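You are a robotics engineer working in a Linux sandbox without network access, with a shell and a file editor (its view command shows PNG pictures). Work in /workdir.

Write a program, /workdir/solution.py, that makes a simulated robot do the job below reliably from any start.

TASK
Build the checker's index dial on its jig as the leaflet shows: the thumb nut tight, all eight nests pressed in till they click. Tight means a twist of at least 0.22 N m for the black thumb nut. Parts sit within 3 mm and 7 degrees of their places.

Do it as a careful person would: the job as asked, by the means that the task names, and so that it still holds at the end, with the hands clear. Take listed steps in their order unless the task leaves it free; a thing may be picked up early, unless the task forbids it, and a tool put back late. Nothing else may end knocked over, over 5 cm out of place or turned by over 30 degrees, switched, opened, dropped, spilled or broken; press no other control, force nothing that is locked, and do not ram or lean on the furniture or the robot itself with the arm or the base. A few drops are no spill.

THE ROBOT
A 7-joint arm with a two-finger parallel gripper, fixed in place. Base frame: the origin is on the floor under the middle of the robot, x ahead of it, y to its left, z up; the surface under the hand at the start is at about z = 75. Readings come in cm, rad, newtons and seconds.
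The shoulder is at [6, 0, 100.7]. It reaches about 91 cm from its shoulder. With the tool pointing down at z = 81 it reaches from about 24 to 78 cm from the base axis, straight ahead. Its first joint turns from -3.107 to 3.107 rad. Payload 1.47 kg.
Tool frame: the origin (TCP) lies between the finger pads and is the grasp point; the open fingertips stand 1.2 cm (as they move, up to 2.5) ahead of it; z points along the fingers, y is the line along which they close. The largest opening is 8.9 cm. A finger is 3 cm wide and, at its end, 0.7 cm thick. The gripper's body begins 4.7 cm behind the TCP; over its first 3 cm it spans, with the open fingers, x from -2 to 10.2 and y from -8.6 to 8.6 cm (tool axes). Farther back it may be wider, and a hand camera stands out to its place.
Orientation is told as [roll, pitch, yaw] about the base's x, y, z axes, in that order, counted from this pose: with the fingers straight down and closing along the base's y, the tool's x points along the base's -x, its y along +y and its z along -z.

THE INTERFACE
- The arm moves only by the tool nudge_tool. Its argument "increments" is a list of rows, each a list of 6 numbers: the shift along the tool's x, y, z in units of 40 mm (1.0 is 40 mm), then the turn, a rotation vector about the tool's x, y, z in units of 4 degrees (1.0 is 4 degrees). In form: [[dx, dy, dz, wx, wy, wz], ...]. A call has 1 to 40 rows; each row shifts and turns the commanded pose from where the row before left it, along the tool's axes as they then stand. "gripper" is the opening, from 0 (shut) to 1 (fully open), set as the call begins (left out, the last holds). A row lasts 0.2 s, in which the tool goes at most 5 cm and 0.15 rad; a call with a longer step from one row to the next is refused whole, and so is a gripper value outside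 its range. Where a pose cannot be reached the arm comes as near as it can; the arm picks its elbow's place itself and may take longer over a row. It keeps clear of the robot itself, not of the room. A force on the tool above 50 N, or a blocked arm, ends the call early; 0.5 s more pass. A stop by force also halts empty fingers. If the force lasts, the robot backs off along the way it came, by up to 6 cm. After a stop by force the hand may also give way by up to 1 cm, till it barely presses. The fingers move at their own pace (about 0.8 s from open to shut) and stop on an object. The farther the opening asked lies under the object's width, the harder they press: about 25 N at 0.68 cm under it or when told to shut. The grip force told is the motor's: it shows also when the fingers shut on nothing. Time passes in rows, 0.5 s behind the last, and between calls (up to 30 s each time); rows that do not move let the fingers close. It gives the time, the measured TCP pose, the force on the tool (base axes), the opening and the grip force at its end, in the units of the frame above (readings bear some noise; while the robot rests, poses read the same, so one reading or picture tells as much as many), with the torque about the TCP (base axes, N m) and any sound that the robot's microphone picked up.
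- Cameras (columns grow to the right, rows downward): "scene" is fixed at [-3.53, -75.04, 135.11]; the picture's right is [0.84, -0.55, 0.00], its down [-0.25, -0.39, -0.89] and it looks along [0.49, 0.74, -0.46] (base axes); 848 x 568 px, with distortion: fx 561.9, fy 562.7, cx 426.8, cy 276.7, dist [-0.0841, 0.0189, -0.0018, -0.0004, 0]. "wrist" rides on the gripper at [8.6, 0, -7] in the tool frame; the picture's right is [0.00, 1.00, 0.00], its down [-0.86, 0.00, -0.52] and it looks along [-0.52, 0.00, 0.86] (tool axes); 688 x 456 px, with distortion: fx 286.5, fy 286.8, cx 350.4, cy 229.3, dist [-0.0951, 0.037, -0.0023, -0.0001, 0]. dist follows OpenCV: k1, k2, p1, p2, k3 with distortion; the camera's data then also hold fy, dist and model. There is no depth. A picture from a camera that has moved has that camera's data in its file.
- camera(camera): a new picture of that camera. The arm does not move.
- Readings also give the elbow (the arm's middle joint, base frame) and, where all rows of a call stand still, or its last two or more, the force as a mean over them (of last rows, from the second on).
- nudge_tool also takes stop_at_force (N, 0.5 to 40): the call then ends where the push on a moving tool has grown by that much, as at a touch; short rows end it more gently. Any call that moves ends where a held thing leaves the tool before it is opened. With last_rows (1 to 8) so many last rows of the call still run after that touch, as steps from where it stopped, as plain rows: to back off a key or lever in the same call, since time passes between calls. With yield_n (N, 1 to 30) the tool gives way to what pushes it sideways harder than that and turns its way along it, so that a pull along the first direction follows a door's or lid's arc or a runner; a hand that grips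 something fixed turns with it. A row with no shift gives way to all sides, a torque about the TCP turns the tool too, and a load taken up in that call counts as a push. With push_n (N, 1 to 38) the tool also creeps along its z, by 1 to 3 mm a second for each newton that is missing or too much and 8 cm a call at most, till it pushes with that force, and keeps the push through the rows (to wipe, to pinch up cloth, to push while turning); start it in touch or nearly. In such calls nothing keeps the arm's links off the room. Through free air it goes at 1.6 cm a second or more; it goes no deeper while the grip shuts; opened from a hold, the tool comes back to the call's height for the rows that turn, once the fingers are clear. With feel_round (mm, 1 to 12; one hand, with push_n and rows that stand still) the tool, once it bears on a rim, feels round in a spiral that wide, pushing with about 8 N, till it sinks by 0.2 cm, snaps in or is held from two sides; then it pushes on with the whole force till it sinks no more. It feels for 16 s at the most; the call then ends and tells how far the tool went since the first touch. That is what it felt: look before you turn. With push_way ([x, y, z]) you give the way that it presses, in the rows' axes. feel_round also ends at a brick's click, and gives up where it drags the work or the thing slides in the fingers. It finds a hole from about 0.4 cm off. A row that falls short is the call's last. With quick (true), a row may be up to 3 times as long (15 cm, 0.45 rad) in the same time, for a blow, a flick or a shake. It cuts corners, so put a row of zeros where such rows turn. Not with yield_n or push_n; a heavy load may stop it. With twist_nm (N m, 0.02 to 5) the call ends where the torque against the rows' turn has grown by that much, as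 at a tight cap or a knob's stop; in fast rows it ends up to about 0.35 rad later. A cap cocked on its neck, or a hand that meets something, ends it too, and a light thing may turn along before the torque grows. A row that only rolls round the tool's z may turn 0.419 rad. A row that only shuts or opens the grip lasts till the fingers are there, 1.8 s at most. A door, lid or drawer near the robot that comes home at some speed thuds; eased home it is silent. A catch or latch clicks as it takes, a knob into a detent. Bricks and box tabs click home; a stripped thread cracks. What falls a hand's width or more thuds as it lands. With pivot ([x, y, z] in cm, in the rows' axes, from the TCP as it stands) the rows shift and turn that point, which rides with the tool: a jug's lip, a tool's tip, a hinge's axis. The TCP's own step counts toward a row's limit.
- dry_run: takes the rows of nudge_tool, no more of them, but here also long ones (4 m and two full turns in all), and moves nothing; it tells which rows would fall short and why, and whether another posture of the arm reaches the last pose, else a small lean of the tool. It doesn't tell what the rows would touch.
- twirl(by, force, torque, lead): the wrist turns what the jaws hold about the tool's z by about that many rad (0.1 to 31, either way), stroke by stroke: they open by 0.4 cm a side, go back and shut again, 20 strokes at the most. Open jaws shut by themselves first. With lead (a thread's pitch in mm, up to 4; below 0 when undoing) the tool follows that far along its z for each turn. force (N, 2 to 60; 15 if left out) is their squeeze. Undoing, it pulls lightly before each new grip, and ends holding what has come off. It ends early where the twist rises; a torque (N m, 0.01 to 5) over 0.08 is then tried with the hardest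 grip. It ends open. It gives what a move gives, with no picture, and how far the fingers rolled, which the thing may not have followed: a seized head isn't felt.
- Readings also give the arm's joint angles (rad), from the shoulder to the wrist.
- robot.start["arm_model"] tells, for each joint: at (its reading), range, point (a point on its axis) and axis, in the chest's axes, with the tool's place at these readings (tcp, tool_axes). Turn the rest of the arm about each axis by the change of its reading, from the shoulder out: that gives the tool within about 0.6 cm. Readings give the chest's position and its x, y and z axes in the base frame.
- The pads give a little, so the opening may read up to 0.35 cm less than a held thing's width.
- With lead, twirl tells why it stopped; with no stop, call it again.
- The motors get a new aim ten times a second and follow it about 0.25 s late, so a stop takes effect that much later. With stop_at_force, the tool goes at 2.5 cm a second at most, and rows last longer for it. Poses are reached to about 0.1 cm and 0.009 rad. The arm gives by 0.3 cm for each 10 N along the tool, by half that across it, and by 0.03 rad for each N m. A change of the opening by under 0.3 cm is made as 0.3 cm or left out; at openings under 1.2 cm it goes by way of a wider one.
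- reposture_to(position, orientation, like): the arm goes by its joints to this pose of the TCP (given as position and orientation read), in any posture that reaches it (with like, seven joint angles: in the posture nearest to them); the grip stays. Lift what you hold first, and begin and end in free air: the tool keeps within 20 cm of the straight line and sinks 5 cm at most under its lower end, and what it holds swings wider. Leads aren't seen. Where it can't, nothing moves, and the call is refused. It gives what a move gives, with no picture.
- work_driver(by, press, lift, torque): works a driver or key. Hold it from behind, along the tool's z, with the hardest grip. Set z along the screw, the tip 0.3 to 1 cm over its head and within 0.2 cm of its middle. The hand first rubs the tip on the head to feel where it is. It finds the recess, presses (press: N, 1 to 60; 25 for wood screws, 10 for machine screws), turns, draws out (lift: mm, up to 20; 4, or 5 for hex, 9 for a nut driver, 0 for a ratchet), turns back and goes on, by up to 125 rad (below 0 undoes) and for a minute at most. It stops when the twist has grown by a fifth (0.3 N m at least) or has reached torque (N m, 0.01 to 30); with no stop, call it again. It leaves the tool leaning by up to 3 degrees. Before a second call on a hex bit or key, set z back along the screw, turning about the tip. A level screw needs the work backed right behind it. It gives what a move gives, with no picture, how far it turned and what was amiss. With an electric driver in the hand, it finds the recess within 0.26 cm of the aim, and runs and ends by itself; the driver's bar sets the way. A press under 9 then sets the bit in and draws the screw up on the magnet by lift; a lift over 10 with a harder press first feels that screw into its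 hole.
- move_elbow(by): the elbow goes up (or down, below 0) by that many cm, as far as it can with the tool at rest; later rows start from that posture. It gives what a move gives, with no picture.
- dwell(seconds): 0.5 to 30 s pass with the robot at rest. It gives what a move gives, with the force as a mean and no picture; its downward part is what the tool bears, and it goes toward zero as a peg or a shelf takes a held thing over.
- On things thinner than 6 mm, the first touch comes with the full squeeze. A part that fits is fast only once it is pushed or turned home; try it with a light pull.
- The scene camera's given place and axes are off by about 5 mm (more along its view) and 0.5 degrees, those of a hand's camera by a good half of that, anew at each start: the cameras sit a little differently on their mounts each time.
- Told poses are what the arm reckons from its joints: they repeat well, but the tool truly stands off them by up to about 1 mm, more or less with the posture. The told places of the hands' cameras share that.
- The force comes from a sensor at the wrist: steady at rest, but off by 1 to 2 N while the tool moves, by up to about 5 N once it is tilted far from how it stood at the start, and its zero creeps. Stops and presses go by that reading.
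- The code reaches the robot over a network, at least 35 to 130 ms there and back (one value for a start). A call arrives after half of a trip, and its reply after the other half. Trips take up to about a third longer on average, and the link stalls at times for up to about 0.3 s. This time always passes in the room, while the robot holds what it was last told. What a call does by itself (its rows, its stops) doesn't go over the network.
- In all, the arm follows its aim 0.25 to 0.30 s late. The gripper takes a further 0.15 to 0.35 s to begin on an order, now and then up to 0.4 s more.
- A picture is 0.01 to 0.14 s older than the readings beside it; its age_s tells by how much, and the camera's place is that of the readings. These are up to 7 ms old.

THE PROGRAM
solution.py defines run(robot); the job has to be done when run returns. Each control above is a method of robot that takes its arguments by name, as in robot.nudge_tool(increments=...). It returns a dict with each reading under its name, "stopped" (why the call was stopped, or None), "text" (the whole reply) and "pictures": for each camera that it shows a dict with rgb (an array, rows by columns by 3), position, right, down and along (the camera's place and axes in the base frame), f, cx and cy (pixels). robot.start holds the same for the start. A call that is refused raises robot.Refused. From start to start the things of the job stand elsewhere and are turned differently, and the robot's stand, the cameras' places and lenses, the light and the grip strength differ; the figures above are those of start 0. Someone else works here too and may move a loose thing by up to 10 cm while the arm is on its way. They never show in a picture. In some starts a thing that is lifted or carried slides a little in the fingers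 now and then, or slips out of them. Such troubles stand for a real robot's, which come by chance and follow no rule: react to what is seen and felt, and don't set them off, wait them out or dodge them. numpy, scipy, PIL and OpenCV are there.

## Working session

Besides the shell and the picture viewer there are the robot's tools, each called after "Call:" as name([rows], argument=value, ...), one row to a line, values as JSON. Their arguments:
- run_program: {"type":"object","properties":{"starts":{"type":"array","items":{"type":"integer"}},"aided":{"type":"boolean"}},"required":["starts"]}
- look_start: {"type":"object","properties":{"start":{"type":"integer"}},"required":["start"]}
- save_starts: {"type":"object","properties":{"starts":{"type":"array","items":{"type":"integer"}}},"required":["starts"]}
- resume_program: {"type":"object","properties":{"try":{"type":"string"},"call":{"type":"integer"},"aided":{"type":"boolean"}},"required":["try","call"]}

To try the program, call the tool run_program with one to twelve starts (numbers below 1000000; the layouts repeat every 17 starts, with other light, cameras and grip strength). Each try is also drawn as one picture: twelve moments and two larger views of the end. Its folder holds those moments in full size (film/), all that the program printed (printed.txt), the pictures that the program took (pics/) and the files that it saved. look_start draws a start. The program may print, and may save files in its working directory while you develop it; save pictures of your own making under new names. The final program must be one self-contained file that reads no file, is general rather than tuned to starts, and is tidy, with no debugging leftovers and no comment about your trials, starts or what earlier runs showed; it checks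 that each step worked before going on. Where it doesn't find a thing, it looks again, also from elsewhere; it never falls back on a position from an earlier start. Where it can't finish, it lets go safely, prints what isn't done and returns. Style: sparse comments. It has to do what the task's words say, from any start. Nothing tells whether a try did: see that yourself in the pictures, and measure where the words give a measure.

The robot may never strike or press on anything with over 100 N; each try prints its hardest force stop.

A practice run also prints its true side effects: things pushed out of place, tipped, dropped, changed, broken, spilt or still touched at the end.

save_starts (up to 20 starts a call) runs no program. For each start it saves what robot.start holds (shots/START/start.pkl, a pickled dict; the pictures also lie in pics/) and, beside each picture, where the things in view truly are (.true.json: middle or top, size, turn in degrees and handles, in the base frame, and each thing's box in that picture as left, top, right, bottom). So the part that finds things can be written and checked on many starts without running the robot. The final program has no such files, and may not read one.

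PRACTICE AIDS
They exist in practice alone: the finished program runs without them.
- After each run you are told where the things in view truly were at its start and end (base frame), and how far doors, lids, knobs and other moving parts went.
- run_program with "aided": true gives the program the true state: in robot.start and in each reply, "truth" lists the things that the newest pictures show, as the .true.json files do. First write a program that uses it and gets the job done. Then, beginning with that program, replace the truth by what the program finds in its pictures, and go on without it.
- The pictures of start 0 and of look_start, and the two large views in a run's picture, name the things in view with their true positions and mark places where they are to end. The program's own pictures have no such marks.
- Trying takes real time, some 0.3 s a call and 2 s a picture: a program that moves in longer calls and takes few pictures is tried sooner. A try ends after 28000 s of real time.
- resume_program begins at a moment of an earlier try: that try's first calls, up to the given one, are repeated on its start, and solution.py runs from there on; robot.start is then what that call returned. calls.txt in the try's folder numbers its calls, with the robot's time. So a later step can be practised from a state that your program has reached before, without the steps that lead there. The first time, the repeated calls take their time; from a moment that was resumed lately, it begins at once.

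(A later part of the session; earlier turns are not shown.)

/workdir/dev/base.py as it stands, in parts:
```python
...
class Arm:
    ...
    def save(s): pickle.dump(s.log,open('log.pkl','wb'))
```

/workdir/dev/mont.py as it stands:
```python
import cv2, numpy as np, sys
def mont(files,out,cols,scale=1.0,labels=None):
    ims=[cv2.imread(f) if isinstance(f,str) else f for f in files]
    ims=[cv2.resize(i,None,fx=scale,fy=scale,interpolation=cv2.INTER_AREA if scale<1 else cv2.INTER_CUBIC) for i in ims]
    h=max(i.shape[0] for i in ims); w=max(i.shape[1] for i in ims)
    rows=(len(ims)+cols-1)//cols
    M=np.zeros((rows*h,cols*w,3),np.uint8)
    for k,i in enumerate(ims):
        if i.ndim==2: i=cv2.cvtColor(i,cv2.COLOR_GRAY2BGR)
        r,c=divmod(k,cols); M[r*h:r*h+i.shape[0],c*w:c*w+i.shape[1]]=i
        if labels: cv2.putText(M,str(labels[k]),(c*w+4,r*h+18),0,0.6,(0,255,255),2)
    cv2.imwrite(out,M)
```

View /workdir/dev/m1.png

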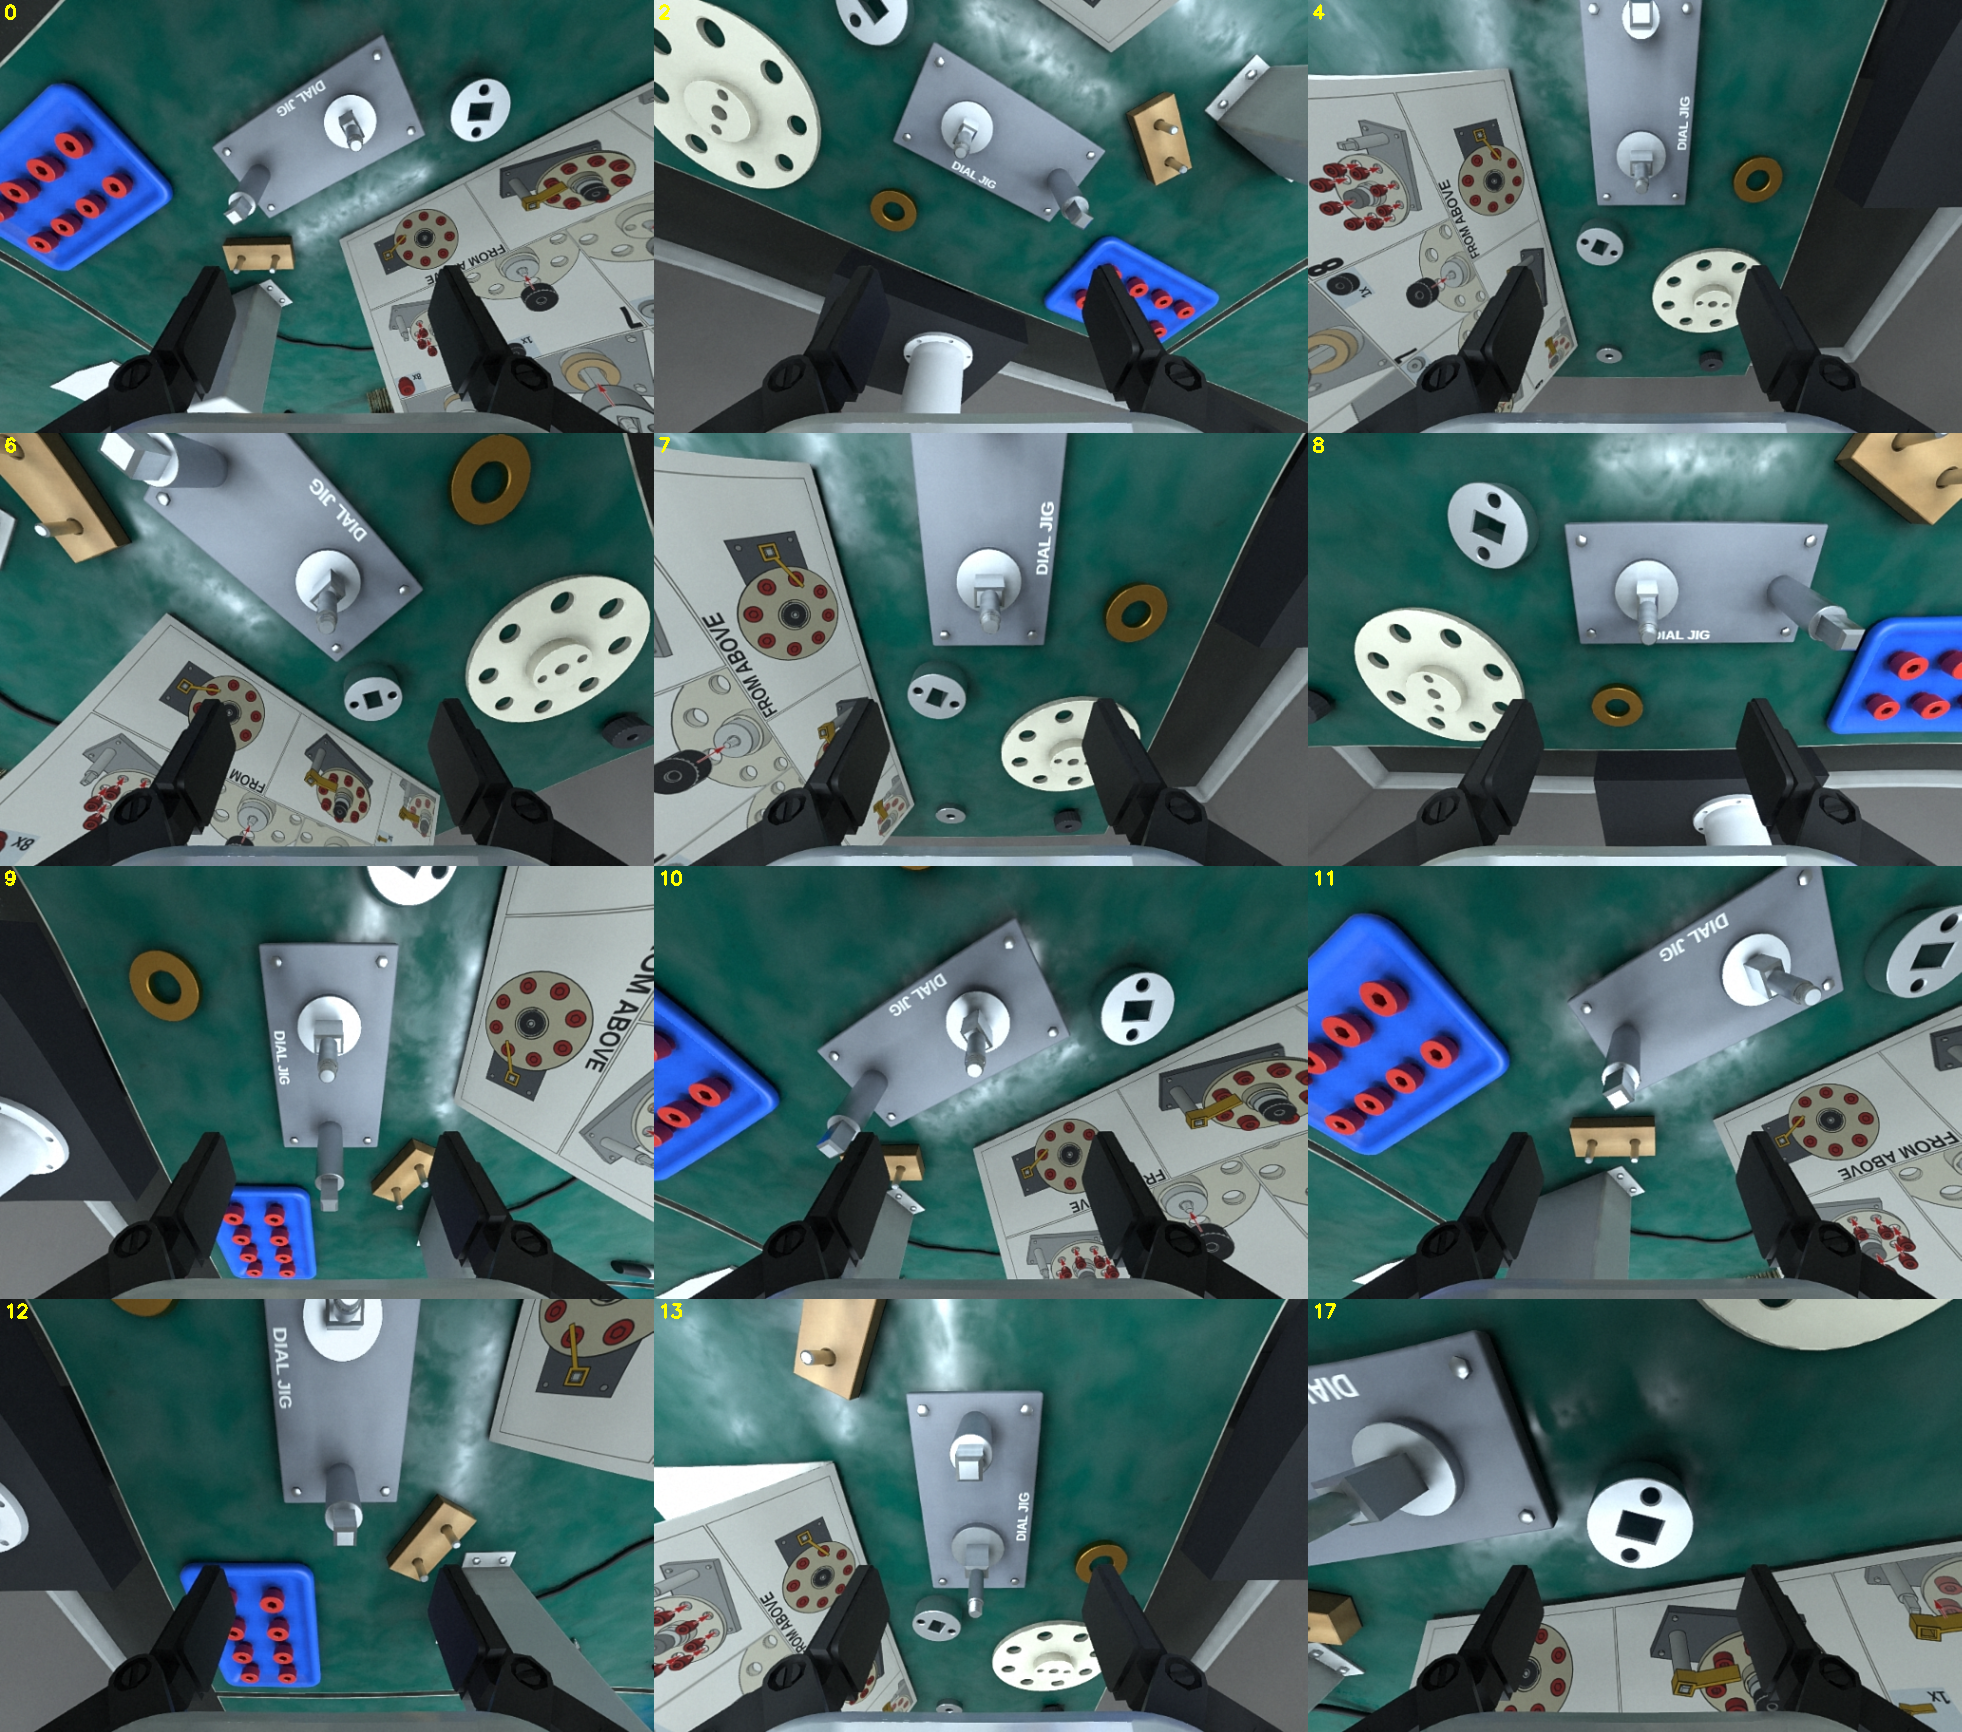

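View /workdir/dev/m2.png

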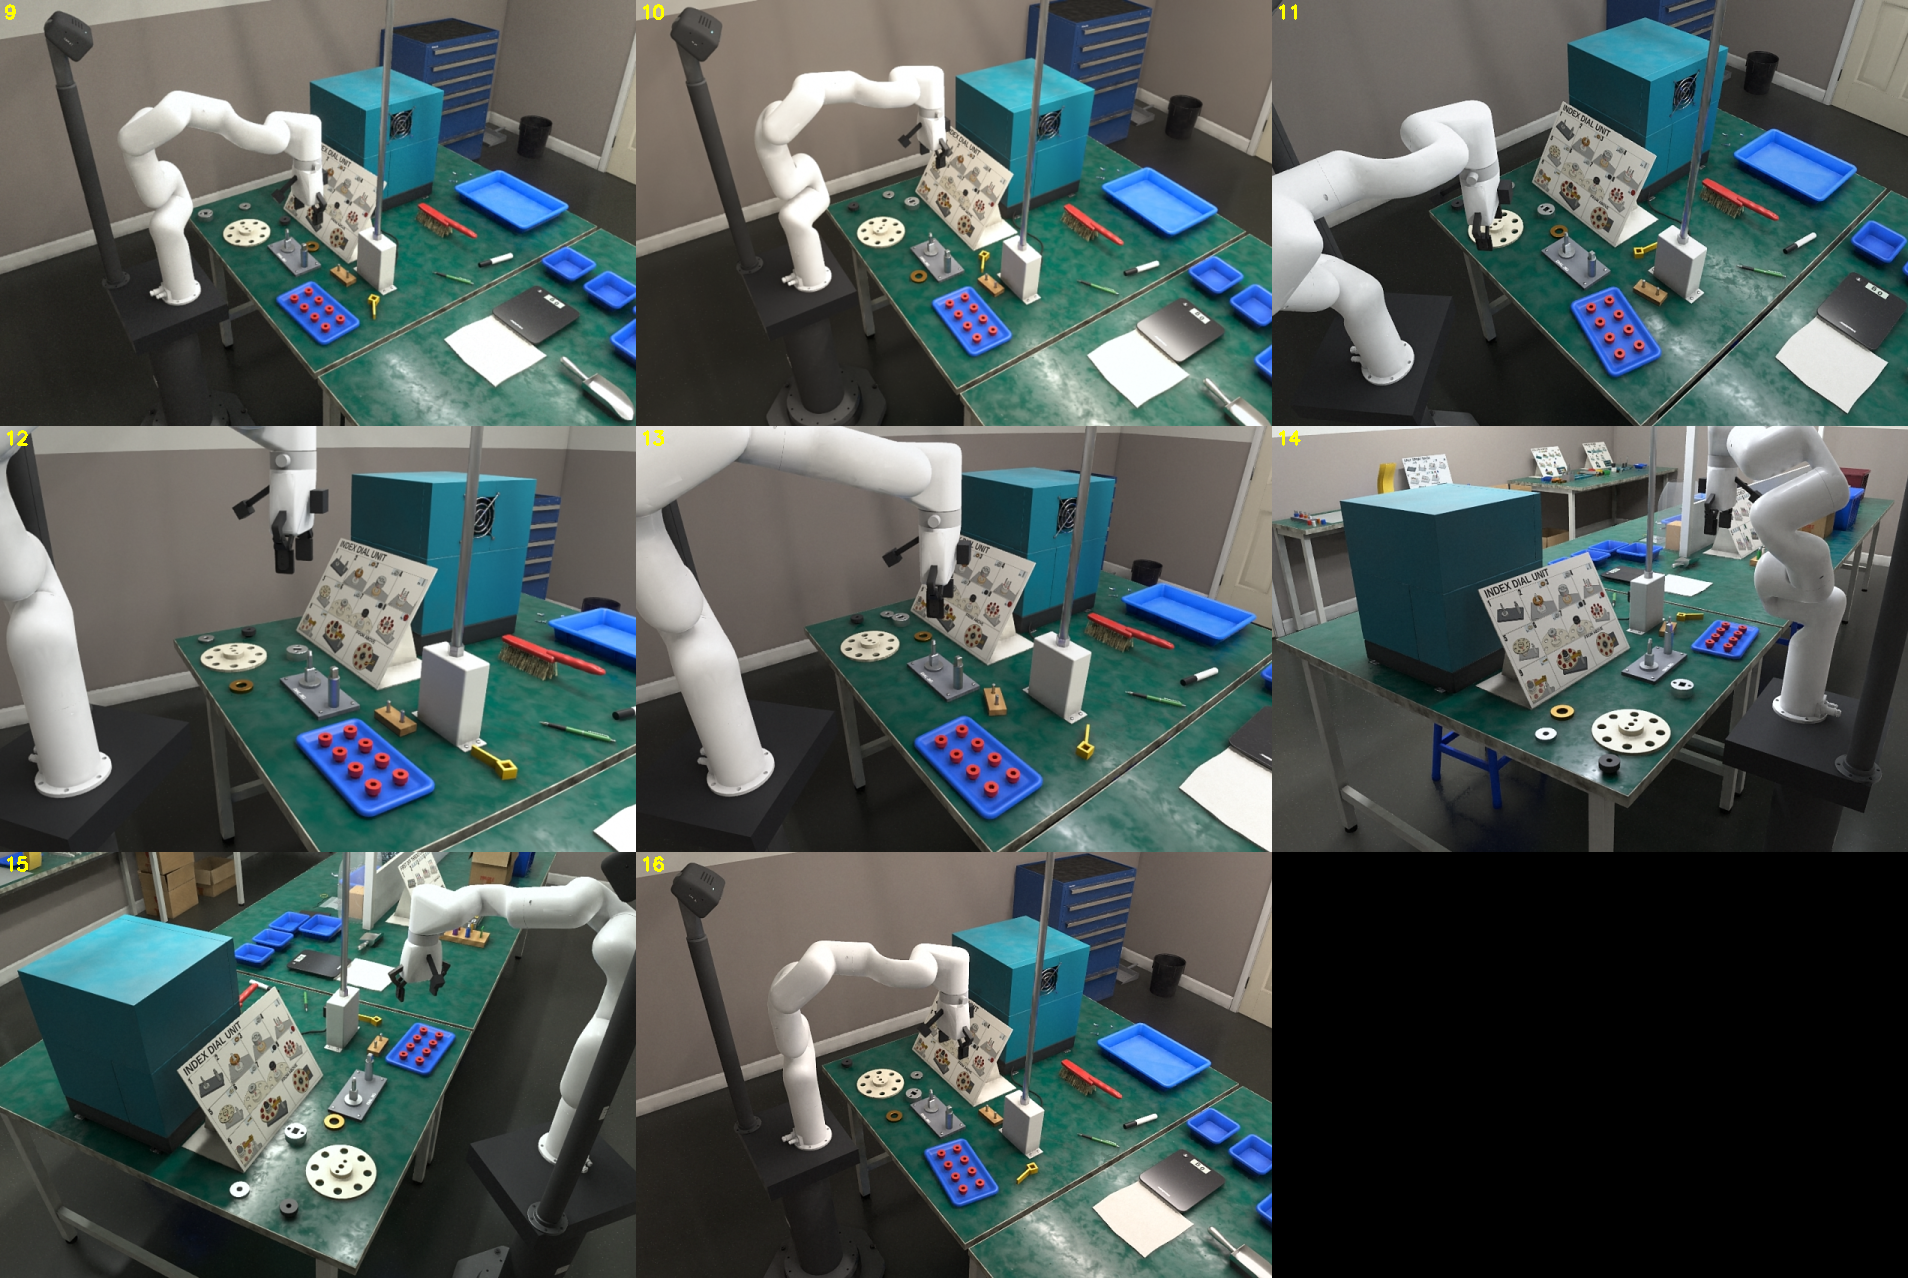

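```bash
cd /workdir; python -c "
import sys; sys.path.insert(0,'dev')
from mont import *
import pickle
L=pickle.load(open('runs/004_start3/log.pkl','rb'))
idx=[22,23,25,27,32,33,35,38,42]
mont([L[i]['rgb'][...,::-1].copy()[:456,:688] for i in idx],'dev/m2.png',3,0.9,idx)
mont([L[i]['rgb'][0:330,330:600,::-1].copy() for i in (37,39,41,43)],'dev/m1.png',4,1.6)
print(L[3]['truth'][0])
"
```

```text
{'name': 'bronze thrust ring', 'centre': [31.9, 17.1, 75.5], 'size': [5.4, 5.4, 1.0], 'yaw': -40.0, 'tilt': 0, 'foot_top_z': [75.0, 76.0]}
```

View /workdir/dev/m2.png

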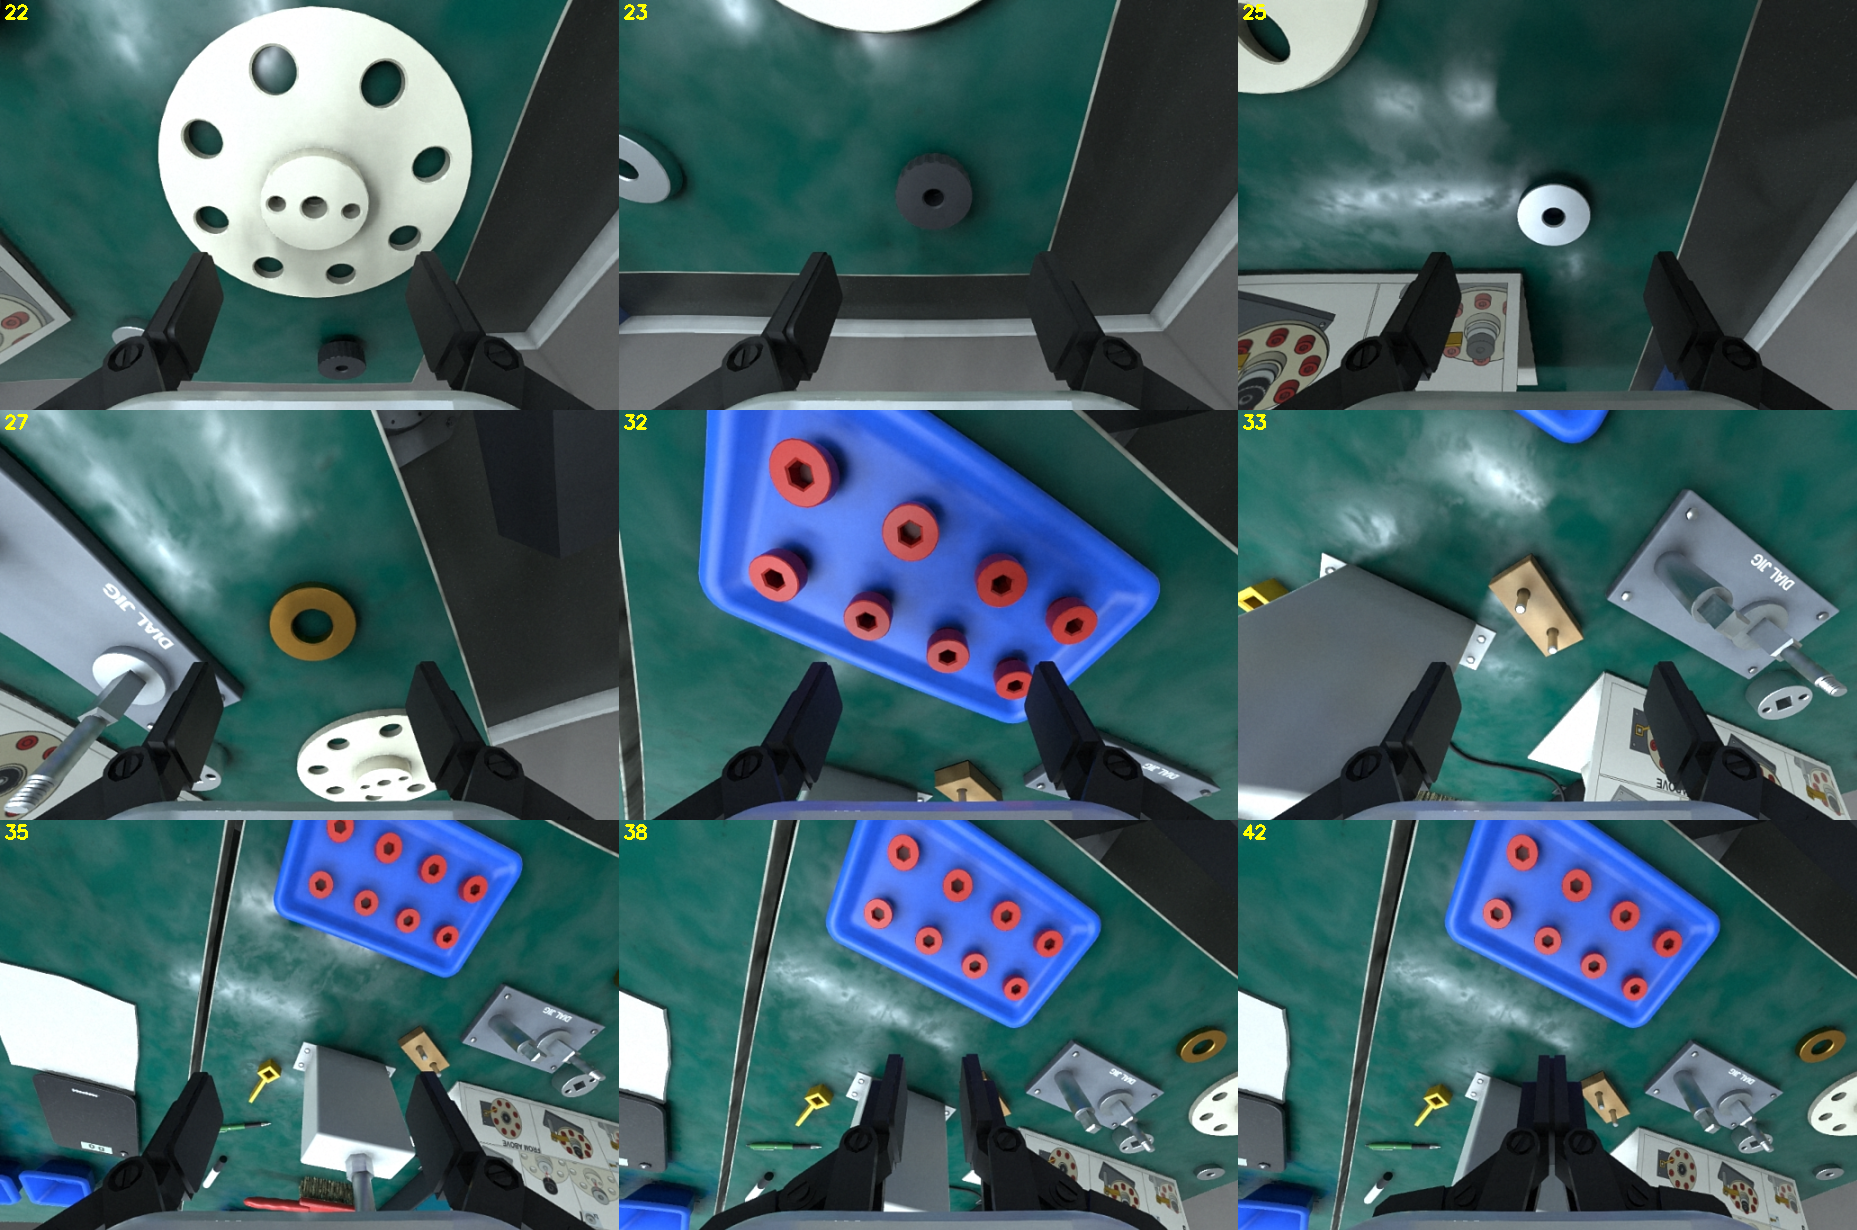

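View /workdir/dev/m1.png

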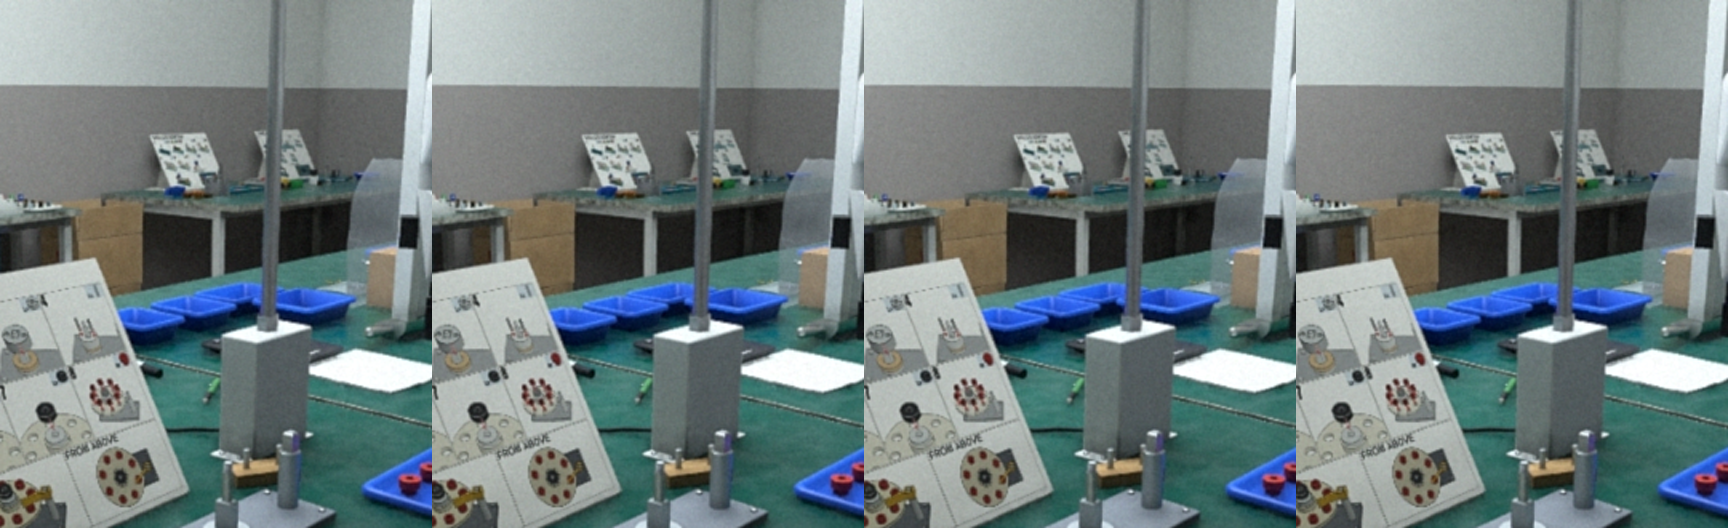

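```bash
cd /workdir; cat > dev/cam.py <<'E'
import numpy as np, cv2, pickle
from scipy.spatial.transform import Rotation as Rot
class View:
    def __init__(s,c,mount=np.zeros(6)):
        s.c=c; s.rgb=c['rgb']; s.K=np.array([[c['f'],0,c['cx']],[0,c['fy'],c['cy']],[0,0,1.]]); s.dist=np.array(c['dist'],float)
        A=np.array([c['right'],c['down'],c['along']],float).T; u,_,vt=np.linalg.svd(A); s.A0=u@vt; s.p0=np.array(c['position'],float)
        s.set(mount)
    def set(s,m):
        s.p=s.p0+s.A0@m[:3]; s.A=s.A0@Rot.from_rotvec(m[3:6]).as_matrix(); return s
    def project(s,P):
        Q=(np.asarray(P,float)-s.p)@s.A; z=np.maximum(Q[...,2],1e-3); x=Q[...,0]/z; y=Q[...,1]/z
        k1,k2,p1,p2,k3=s.dist; r2=x*x+y*y; g=1+r2*(k1+r2*(k2+r2*k3))
        return np.stack([s.K[0,0]*(x*g+2*p1*x*y+p2*(r2+2*x*x))+s.K[0,2],s.K[1,1]*(y*g+p1*(r2+2*y*y)+2*p2*x*y)+s.K[1,2]],-1)
    def ray(s,uv):
        n=cv2.undistortPointsIter(np.array(uv,float).reshape(-1,1,2),s.K,s.dist,None,None,(3,30,1e-9)).reshape(-1,2)
        d=np.c_[n,np.ones(len(n))]@s.A.T; return d/np.linalg.norm(d,axis=1)[:,None]
    def plane(s,uv,z):
        d=s.ray(uv); return s.p+d*((z-s.p[2])/d[:,2])[:,None]
    def ortho(s,c,z,half,res,yaw=0):
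        t=np.arange(-half,half+1e-6,res); X,Y=np.meshgrid(t,-t); co,si=np.cos(yaw),np.sin(yaw)
        uv=s.project(np.stack([c[0]+co*X-si*Y,c[1]+si*X+co*Y,np.full_like(X,z)],-1)).astype(np.float32)
        return cv2.remap(s.rgb,uv[...,0],uv[...,1],cv2.INTER_CUBIC)
def tri(obs):
    M=np.zeros((3,3)); b=np.zeros(3)
    for v,uv in obs:
        d=v.ray(uv)[0]; N=np.eye(3)-np.outer(d,d); M+=N; b+=N@v.p
    P=np.linalg.solve(M,b); return P,[np.round(v.project(P)-uv,1).tolist() for v,uv in obs]
E
cat > dev/t1.py <<'E'
import sys; sys.path.insert(0,'dev')
from cam import *; from mont import *
from scipy.optimize import least_squares
np.set_printoptions(precision=3,suppress=True)
L=pickle.load(open('runs/004_start3/log.pkl','rb'))
V=[View(c) for c in L]
off={0:(0,0),2:(654,0),8:(1308,433),9:(0,866),10:(654,866)}
D={0:[(383,36),(424,134),(260,218),(213,147),(355,145),(236,213)],
2:[(893,136),(933,43),(1104,150),(1054,223),(962,149),(1081,216)],
8:[(1580,642),(1565,523),(1828,525),(1796,642),(1649,636),(1853,636)],
9:[(260,944),(397,945),(379,1146),(284,1146),(328,1076),(329,1207)],
10:[(1017,920),(1069,1035),(887,1126),(818,1051),(975,1070),(829,1147)]}
U={i:(np.array(D[i])-off[i]+.5)/.95-.5 for i in D}
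P=np.array([tri([(V[i],U[i][k]) for i in D])[0] for k in range(6)]); print(P)
def f(x): return np.concatenate([(V[i].set(x[:6]).project(x[6:].reshape(-1,3))-U[i]).ravel() for i in D]+[x[:3]/.3,x[3:6]/.005])
r=least_squares(f,np.r_[np.zeros(6),P.ravel()]); print(r.x[:6],r.x[6:].reshape(-1,3),np.std(r.fun))
for c in L[:5]:
    print(c['R'].T@(c['position']-c['tcp']),(c['R'].T@np.array([c['right'],c['down'],c['along']]).T).ravel())
E
python dev/t1.py
```

```text
[[40.042 19.805 76.319]
 [49.524 19.748 76.264]
 [49.62  -0.039 75.558]
 [39.914  0.41  76.17 ]
 [44.798 13.911 84.442]
 [44.786  3.049 84.766]]
[0.078 0.242 0.111 0.007 0.001 0.001] [[40.181 19.69  76.742]
 [49.506 19.644 76.628]
 [49.544  0.309 75.972]
 [40.08   0.676 76.511]
 [44.852 13.915 84.811]
 [44.855  3.193 85.007]] 1.6038022751392875
[ 8.663 -0.037 -7.177] [-0.001 -0.856 -0.517  1.    -0.001 -0.    -0.    -0.517  0.856]
[ 8.564 -0.017 -7.133] [-0.001 -0.856 -0.518  1.    -0.001 -0.001  0.001 -0.518  0.856]
[ 8.598  0.006 -7.146] [-0.    -0.855 -0.518  1.    -0.     0.    -0.    -0.518  0.855]
[ 8.623  0.064 -7.156] [-0.001 -0.856 -0.517  1.    -0.001 -0.001  0.    -0.517  0.856]
[ 8.681  0.013 -7.165] [ 0.    -0.857 -0.516  1.     0.    -0.     0.001 -0.516  0.857]
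```

```bash
cd /workdir; cat > dev/t2.py <<'E'
import sys; sys.path.insert(0,'dev')
from cam import *; from mont import *
np.set_printoptions(precision=3,suppress=True)
L=pickle.load(open('runs/004_start3/log.pkl','rb'))
O=np.array([c['R'].T@(c['position']-c['tcp']) for c in L if c['rgb'].shape[0]==456])
print(O.mean(0),O.std(0)); print(O[-8:])
for i in range(17):
    d=pickle.load(open(f'shots/{i}/start.pkl','rb')); c=d['pictures']['wrist']
    R=Rot.from_euler('xyz',d['orientation']).as_matrix()@np.diag([-1,1,-1.])
    print(i,R.T@(c['position']-d['position']),(R.T@c['along']),c['f'],c['fy'],c['cx'],c['cy'],c['dist'],np.array(d['arm_model']['tcp'])+d['chest position']-d['position'])
E
python dev/t2.py
```

```text
[ 8.649 -0.01  -7.153] [0.038 0.036 0.018]
[[ 8.682 -0.035 -7.153]
 [ 8.666 -0.042 -7.16 ]
 [ 8.653 -0.033 -7.14 ]
 [ 8.669  0.011 -7.155]
 [ 8.673 -0.052 -7.164]
 [ 8.673 -0.052 -7.164]
 [ 8.673 -0.052 -7.164]
 [ 8.673 -0.052 -7.164]]
0 [ 8.626  0.022 -7.127] [-0.516  0.001  0.857] 286.5 286.8 350.4 229.3 [-0.095  0.037 -0.002 -0.     0.   ] [ 0.   -0.03 -0.01]
1 [ 8.58  0.04 -7.14] [-0.516 -0.001  0.856] 286.5 286.8 350.4 229.3 [-0.095  0.037 -0.002 -0.     0.   ] [ 0.02 -0.    0.01]
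2 [ 8.66  0.03 -7.1 ] [-0.518  0.     0.856] 286.5 286.8 350.4 229.3 [-0.095  0.037 -0.002 -0.     0.   ] [0.02 0.   0.  ]
3 [ 8.64  -0.033 -7.14 ] [-0.517 -0.002  0.856] 286.5 286.8 350.4 229.3 [-0.095  0.037 -0.002 -0.     0.   ] [ 0.02 -0.02 -0.01]
4 [ 8.65 -0.02 -7.09] [-0.519  0.     0.855] 286.5 286.8 350.4 229.3 [-0.095  0.037 -0.002 -0.     0.   ] [ 0.    0.   -0.01]
5 [ 8.62  -0.043 -7.12 ] [-0.515  0.     0.857] 286.5 286.8 350.4 229.3 [-0.095  0.037 -0.002 -0.     0.   ] [-0.03  0.    0.02]
6 [ 8.63   0.021 -7.1  ] [-0.515  0.     0.857] 286.5 286.8 350.4 229.3 [-0.095  0.037 -0.002 -0.     0.   ] [ 0.03 -0.02 -0.02]
7 [ 8.604 -0.06  -7.113] [-0.518 -0.001  0.855] 286.5 286.8 350.4 229.3 [-0.095  0.037 -0.002 -0.     0.   ] [-0.01 -0.01  0.  ]
8 [ 8.6   0.03 -7.14] [-0.519  0.001  0.855] 286.5 286.8 350.4 229.3 [-0.095  0.037 -0.002 -0.     0.   ] [0.   0.03 0.01]
9 [ 8.62  -0.044 -7.12 ] [-0.517  0.002  0.856] 286.5 286.8 350.4 229.3 [-0.095  0.037 -0.002 -0.     0.   ] [0.01 0.02 0.  ]
10 [ 8.67  0.03 -7.13] [-0.517 -0.001  0.856] 286.5 286.8 350.4 229.3 [-0.095  0.037 -0.002 -0.     0.   ] [ 0.   -0.02  0.  ]
11 [ 8.68  -0.014 -7.11 ] [-0.517 -0.     0.856] 286.5 286.8 350.4 229.3 [-0.095  0.037 -0.002 -0.     0.   ] [-0.01  0.04  0.  ]
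12 [ 8.66 -0.04 -7.12] [-0.518  0.     0.855] 286.5 286.8 350.4 229.3 [-0.095  0.037 -0.002 -0.     0.   ] [-0.01 -0.02 -0.01]
13 [ 8.62  -0.041 -7.1  ] [-0.518  0.001  0.856] 286.5 286.8 350.4 229.3 [-0.095  0.037 -0.002 -0.     0.   ] [ 0.    0.02 -0.01]
14 [ 8.58  0.   -7.16] [-0.518  0.001  0.855] 286.5 286.8 350.4 229.3 [-0.095  0.037 -0.002 -0.     0.   ] [0.02 0.01 0.03]
15 [ 8.6  -0.03 -7.17] [-0.517 -0.001  0.856] 286.5 286.8 350.4 229.3 [-0.095  0.037 -0.002 -0.     0.   ] [-0.01  0.    0.01]
16 [ 8.556  0.02  -6.997] [-0.516  0.001  0.857] 286.5 286.8 350.4 229.3 [-0.095  0.037 -0.002 -0.     0.   ] [-0.01 -0.01 -0.03]
```

```bash
cd /workdir; cat >> dev/cam.py <<'E'
from scipy.optimize import least_squares
def circle(r,z,c=(0,0),n=40,sign=1):
    a=(np.arange(n)+.5)*2*np.pi/n; u=np.c_[np.cos(a),np.sin(a),np.zeros(n)]
    return np.c_[u*r+[c[0],c[1],z],u*sign]
def poly(pts,z,n=10,sign=1):
    pts=np.array(pts,float); out=[]
    for a,b in zip(pts,np.roll(pts,-1,0)):
        t=np.linspace(.1,.9,n)[:,None]; d=(b-a)/np.linalg.norm(b-a)
        out.append(np.c_[a+t*(b-a),np.full(n,z),np.tile([d[1]*sign,-d[0]*sign,0],(n,1))])
    return np.vstack(out)
def rect(x0,x1,y0,y1,z,n=10,sign=1): return poly([(x0,y0),(x1,y0),(x1,y1),(x0,y1)],z,n,sign)
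def place(M,x):
    R=Rot.from_euler('z',x[3]).as_matrix(); return np.c_[M[:,:3]@R.T+x[:3],M[:,3:6]@R.T]
def free(uv):
    u,v=uv[...,0],uv[...,1]
    return (u>6)&(u<682)&(v>6)&(v<425)&~((v>272)&(np.abs(u-350)>85))
def edges(v,M,reach,pol=1):
    if not hasattr(v,'sm'): v.sm=cv2.GaussianBlur(v.rgb.astype(np.float32),(0,0),.7)
    uv=v.project(M[:,:3]); T=np.cross([0,0,1.],M[:,3:6]); t=v.project(M[:,:3]+.01*T)-uv; o=v.project(M[:,:3]+.01*M[:,3:6])-uv
    n=np.c_[t[:,1],-t[:,0]]; n/=np.linalg.norm(n,axis=1)[:,None]+1e-12; n*=np.sign((n*o).sum(1))[:,None]
    s=np.arange(-reach-1,reach+1.01,.25); G=(uv[:,None]+n[:,None]*s[None,:,None]).astype(np.float32)
    I=cv2.remap(v.sm,G[...,0],G[...,1],cv2.INTER_CUBIC); D=I[:,:-4]-I[:,4:]; s=s[2:-2]
    g=D.mean(2) if pol else np.linalg.norm(D,axis=2)/1.7
    k=np.clip(np.argmax(g*np.exp(-.5*(s/reach)**2),1),1,len(s)-2); i=np.arange(len(k))
    for _ in range(3): k=np.clip(k+(g[i,k+1]>g[i,k])-1*(g[i,k-1]>g[i,k]),1,len(s)-2)
    a,b,c=g[i,k-1],g[i,k],g[i,k+1]; d=s[k]+.25*np.clip(.5*(a-c)/np.minimum(a-2*b+c,-1e-6),-1,1)
    ok=(b>5)&(b>=a)&(b>=c)&free(uv)&((M[:,:3]-v.p)@v.A[:,2]>3)
    return uv+n*d[:,None],n,ok
def draw(v,M,crop=None,k=4,pad=15):
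    uv=v.project(M[:,:3]); x0,y0=np.maximum(uv.min(0)-pad,0).astype(int); x1,y1=np.minimum(uv.max(0)+pad,[688,456]).astype(int)
    if k is None or k>20: k=(k or 450)/max(x1-x0,y1-y0)
    im=cv2.resize(v.rgb[y0:y1,x0:x1,::-1],None,fx=k,fy=k,interpolation=cv2.INTER_CUBIC)
    for p in ((uv-[x0,y0]+.5)*k-.5): cv2.circle(im,(int(round(p[0]*8)),int(round(p[1]*8))),8,(255,0,255),-1,cv2.LINE_AA,3)
    return im
def bundle(V,items,x0,sig,reaches=(6,4,2.5,2,2),pol=1,verbose=True):
    """items(x) -> list of (view indexes, model); x[:6] mount"""
    x=np.array(x0,float); x0=x.copy(); sig=np.array(sig,float)
    for reach in reaches:
        for v in V: v.set(x[:6])
        obs=[[edges(V[i],M,reach,pol) for i in ii] for ii,M in items(x)]
        def f(x,split=False):
            for v in V: v.set(x[:6])
            r=[((V[i].project(M[:,:3])-e)*n).sum(1)[ok] for (ii,M),ob in zip(items(x),obs) for i,(e,n,ok) in zip(ii,ob)]
            return r if split else np.concatenate(r+[(x-x0)/sig*.1])
        x=least_squares(f,x,loss='cauchy',f_scale=max(.3,reach/6),x_scale=sig).x
    if verbose: print([(len(r),round(float(np.median(np.abs(r))),2) if len(r) else None) for r in f(x,True)])
    for v in V: v.set(x[:6])
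    return x
E
cat > dev/t3.py <<'E'
import sys; sys.path.insert(0,'dev')
from cam import *; from mont import *
np.set_printoptions(precision=3,suppress=True,linewidth=150)
L=pickle.load(open('runs/004_start3/log.pkl','rb'))
def dial(d):
    R,rp,rh,zt,zb,rc,rd,dd=d
    return np.vstack([circle(R,zt,n=60)]+[circle(rh,zt,(rp*np.cos(a),rp*np.sin(a)),16,-1) for a in np.radians(22.5+45*np.arange(8))]+[circle(rc,zb,n=16,sign=-1),circle(rd,zb,(dd,0),12,-1),circle(rd,zb,(-dd,0),12,-1)])
for mode in (0,1):
  if mode:
    for c in L: c['position']=c['tcp']+c['R']@[8.649,-.01,-7.153]
  V=[View(c) for c in L[:36]]
  x0=np.r_[.078,.24,.1,.007,0,0, 34.7,35.5,75,np.radians(-7), 8.5,6.6,1.0,.7,2.2,.65,.45,1.9]
  sig=np.r_[[.3]*3,[.005]*3,.3,.3,1e-4,.1,.01,[.3]*3,[.3]*4]
  x=bundle(V,lambda x:[([18,19,20,21,22,2,6,8],place(dial(x[10:]),x[6:10]))],x0,sig,(8,6,4,3,2,2))
  print(x)
  if not mode: mont([draw(V[i],place(dial(x[10:]),x[6:10]),k=620) for i in (18,20,22)],'dev/m1.png',3)
E
python dev/t3.py
```

```text
[(228, 0.25), (227, 0.17), (228, 0.15), (228, 0.19), (214, 0.17), (188, 0.14), (171, 0.18), (117, 0.15)]
[ 0.126 -0.726  0.867 -0.003 -0.001  0.002 34.658 35.458 75.    -0.116  8.514  6.391  0.996 -0.486  0.899  0.656  0.457  1.9  ]
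[(228, 0.18), (228, 0.25), (227, 0.17), (228, 0.15), (214, 0.23), (188, 0.18), (172, 0.23), (117, 0.31)]
[ 0.174 -2.32   3.509 -0.003 -0.003  0.002 34.693 35.49  75.    -0.117  8.501  6.382  0.994 -3.545 -2.158  0.657  0.457  1.896]
```

View /workdir/dev/m1.png

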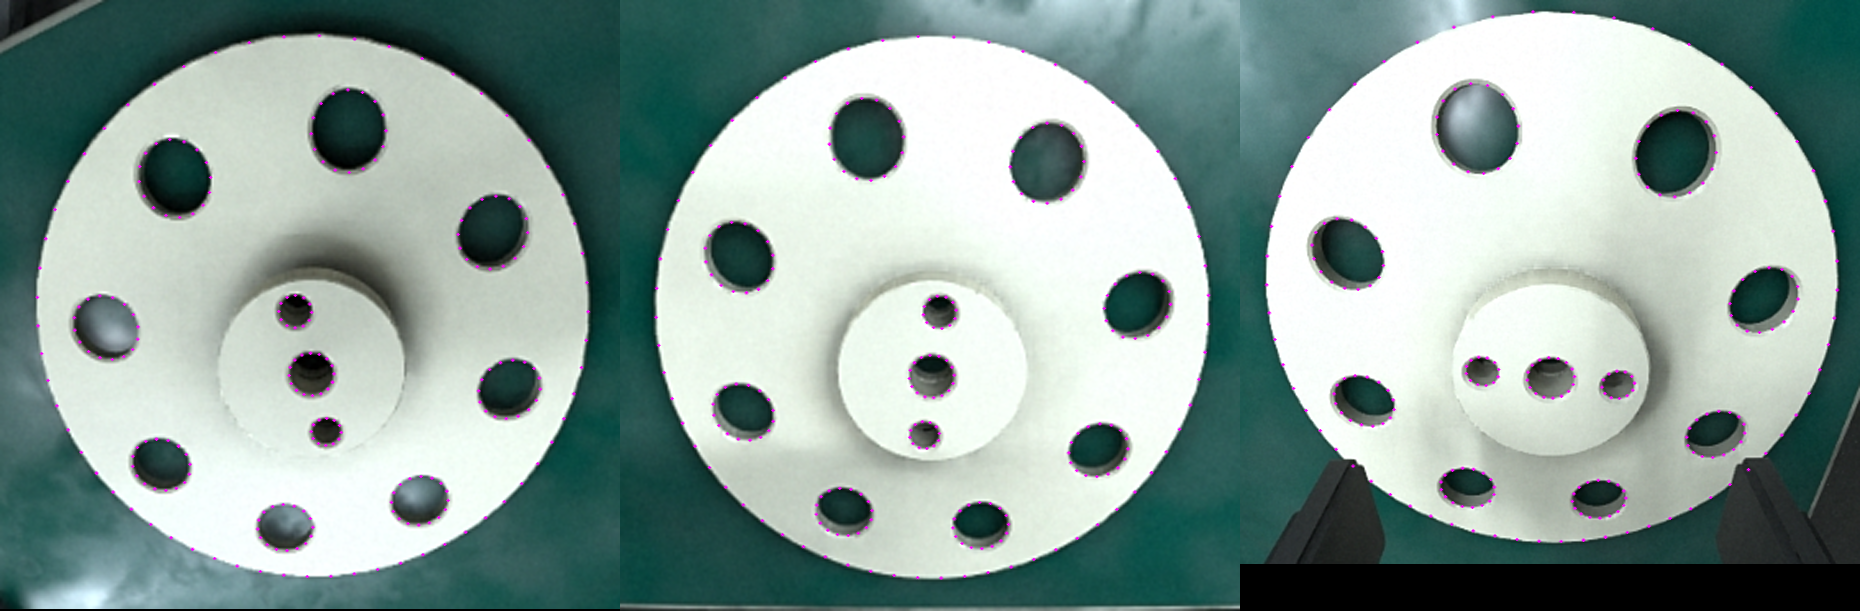

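```bash
cd /workdir; cat > dev/t3.py <<'E'
import sys; sys.path.insert(0,'dev')
from cam import *; from mont import *
np.set_printoptions(precision=3,suppress=True,linewidth=150)
L=pickle.load(open('runs/004_start3/log.pkl','rb'))
def dial(d):
    R,rp,rh,zt,zb,rc,rd,dd=d
    return np.vstack([circle(R,zt,n=60)]+[circle(rh,zt,(rp*np.cos(a),rp*np.sin(a)),16,-1) for a in np.radians(22.5+45*np.arange(8))]+[circle(rc,zb,n=16,sign=-1),circle(rd,zb,(dd,0),12,-1),circle(rd,zb,(-dd,0),12,-1)])
def hub(d):
    R,s,rd,dd=d
    return np.vstack([circle(R,2.4),rect(-s,s,-s,s,2.4,6,-1),circle(rd,2.4,(dd,0),12,-1),circle(rd,2.4,(-dd,0),12,-1)])
def ring(d,z=1.): return np.vstack([circle(d[0],z),circle(d[1],z,n=24,sign=-1)])
def jig(d):
    x0,x1,w,z,rf,zf=d
    return np.vstack([rect(x0,x1,-w,w,z,20),circle(rf,zf)])
V=[View(c) for c in L[:36]]
x0=np.r_[.126,-.05,-.2,-.003,-.001,.002, 34.66,35.46,-.116, 8.5,6.4,1.0,.8,2.2,.65,.45,1.9, 49.8,25.1,np.radians(153),2.75,.9,.5,1.9, 50.6,50.4,2.25,.65, 31.9,17.1,2.65,1.3, 44.8,14,-np.pi/2,-5.8,13.7,4.8,1.2,2.5,2.]
sig=np.r_[[.3]*3,[.005]*3,np.full(len(x0)-6,.3)]; sig[13]=.01
def items(x): return [([18,19,20,21,22,2,6,8],place(dial(x[9:17]),[x[6],x[7],75,x[8]])),
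  ([14,15,16,17,0,8,10],place(hub(x[20:24]),[x[17],x[18],75,x[19]])),
  ([25,26],place(ring(x[26:28]),[x[24],x[25],75,0])),
  ([27,28,6,9],place(ring(x[30:32]),[x[28],x[29],75,0])),
  (list(range(14)),place(jig(x[35:41]),[x[32],x[33],75,x[34]]))]
x=bundle(V,items,x0,sig,(8,6,4,3,2,2))
for a,b in ((0,6),(6,17),(17,24),(24,28),(28,32),(32,41)): print(x[a:b])
np.save('dev/x3.npy',x)
it=items(x)
mont([draw(V[i],it[k][1],k=470) for i,k in ((17,1),(14,1),(25,2),(27,3),(8,4),(10,4),(9,4),(6,4))],'dev/m1.png',4)
E
python dev/t3.py
```

```text
[(228, 0.29), (228, 0.17), (228, 0.18), (228, 0.2), (214, 0.13), (188, 0.14), (171, 0.21), (117, 0.17), (76, 0.21), (76, 0.19), (78, 0.36), (77, 0.35), (82, 0.38), (75, 0.41), (76, 0.11), (64, 0.14), (62, 0.36), (64, 0.43), (64, 0.62), (58, 0.26), (64, 0.24), (112, 0.22), (114, 0.23), (110, 0.17), (110, 0.18), (99, 0.14), (112, 0.19), (97, 0.22), (91, 0.11), (110, 0.18), (111, 0.18), (110, 0.33), (109, 0.26), (69, 0.32), (111, 0.23)]
[ 0.115 -0.099 -0.208 -0.004 -0.001  0.003]
[34.66  35.456 -0.117  8.517  6.393  0.997  0.758  2.142  0.658  0.458  1.9  ]
[49.783 25.004  2.677  2.775  0.797  0.5    1.901]
[50.557 50.386  2.259  0.734]
[31.896 17.03   2.681  1.297]
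[44.762 13.944 -1.571 -5.93  13.452  4.944  1.18   2.455  2.011]
```

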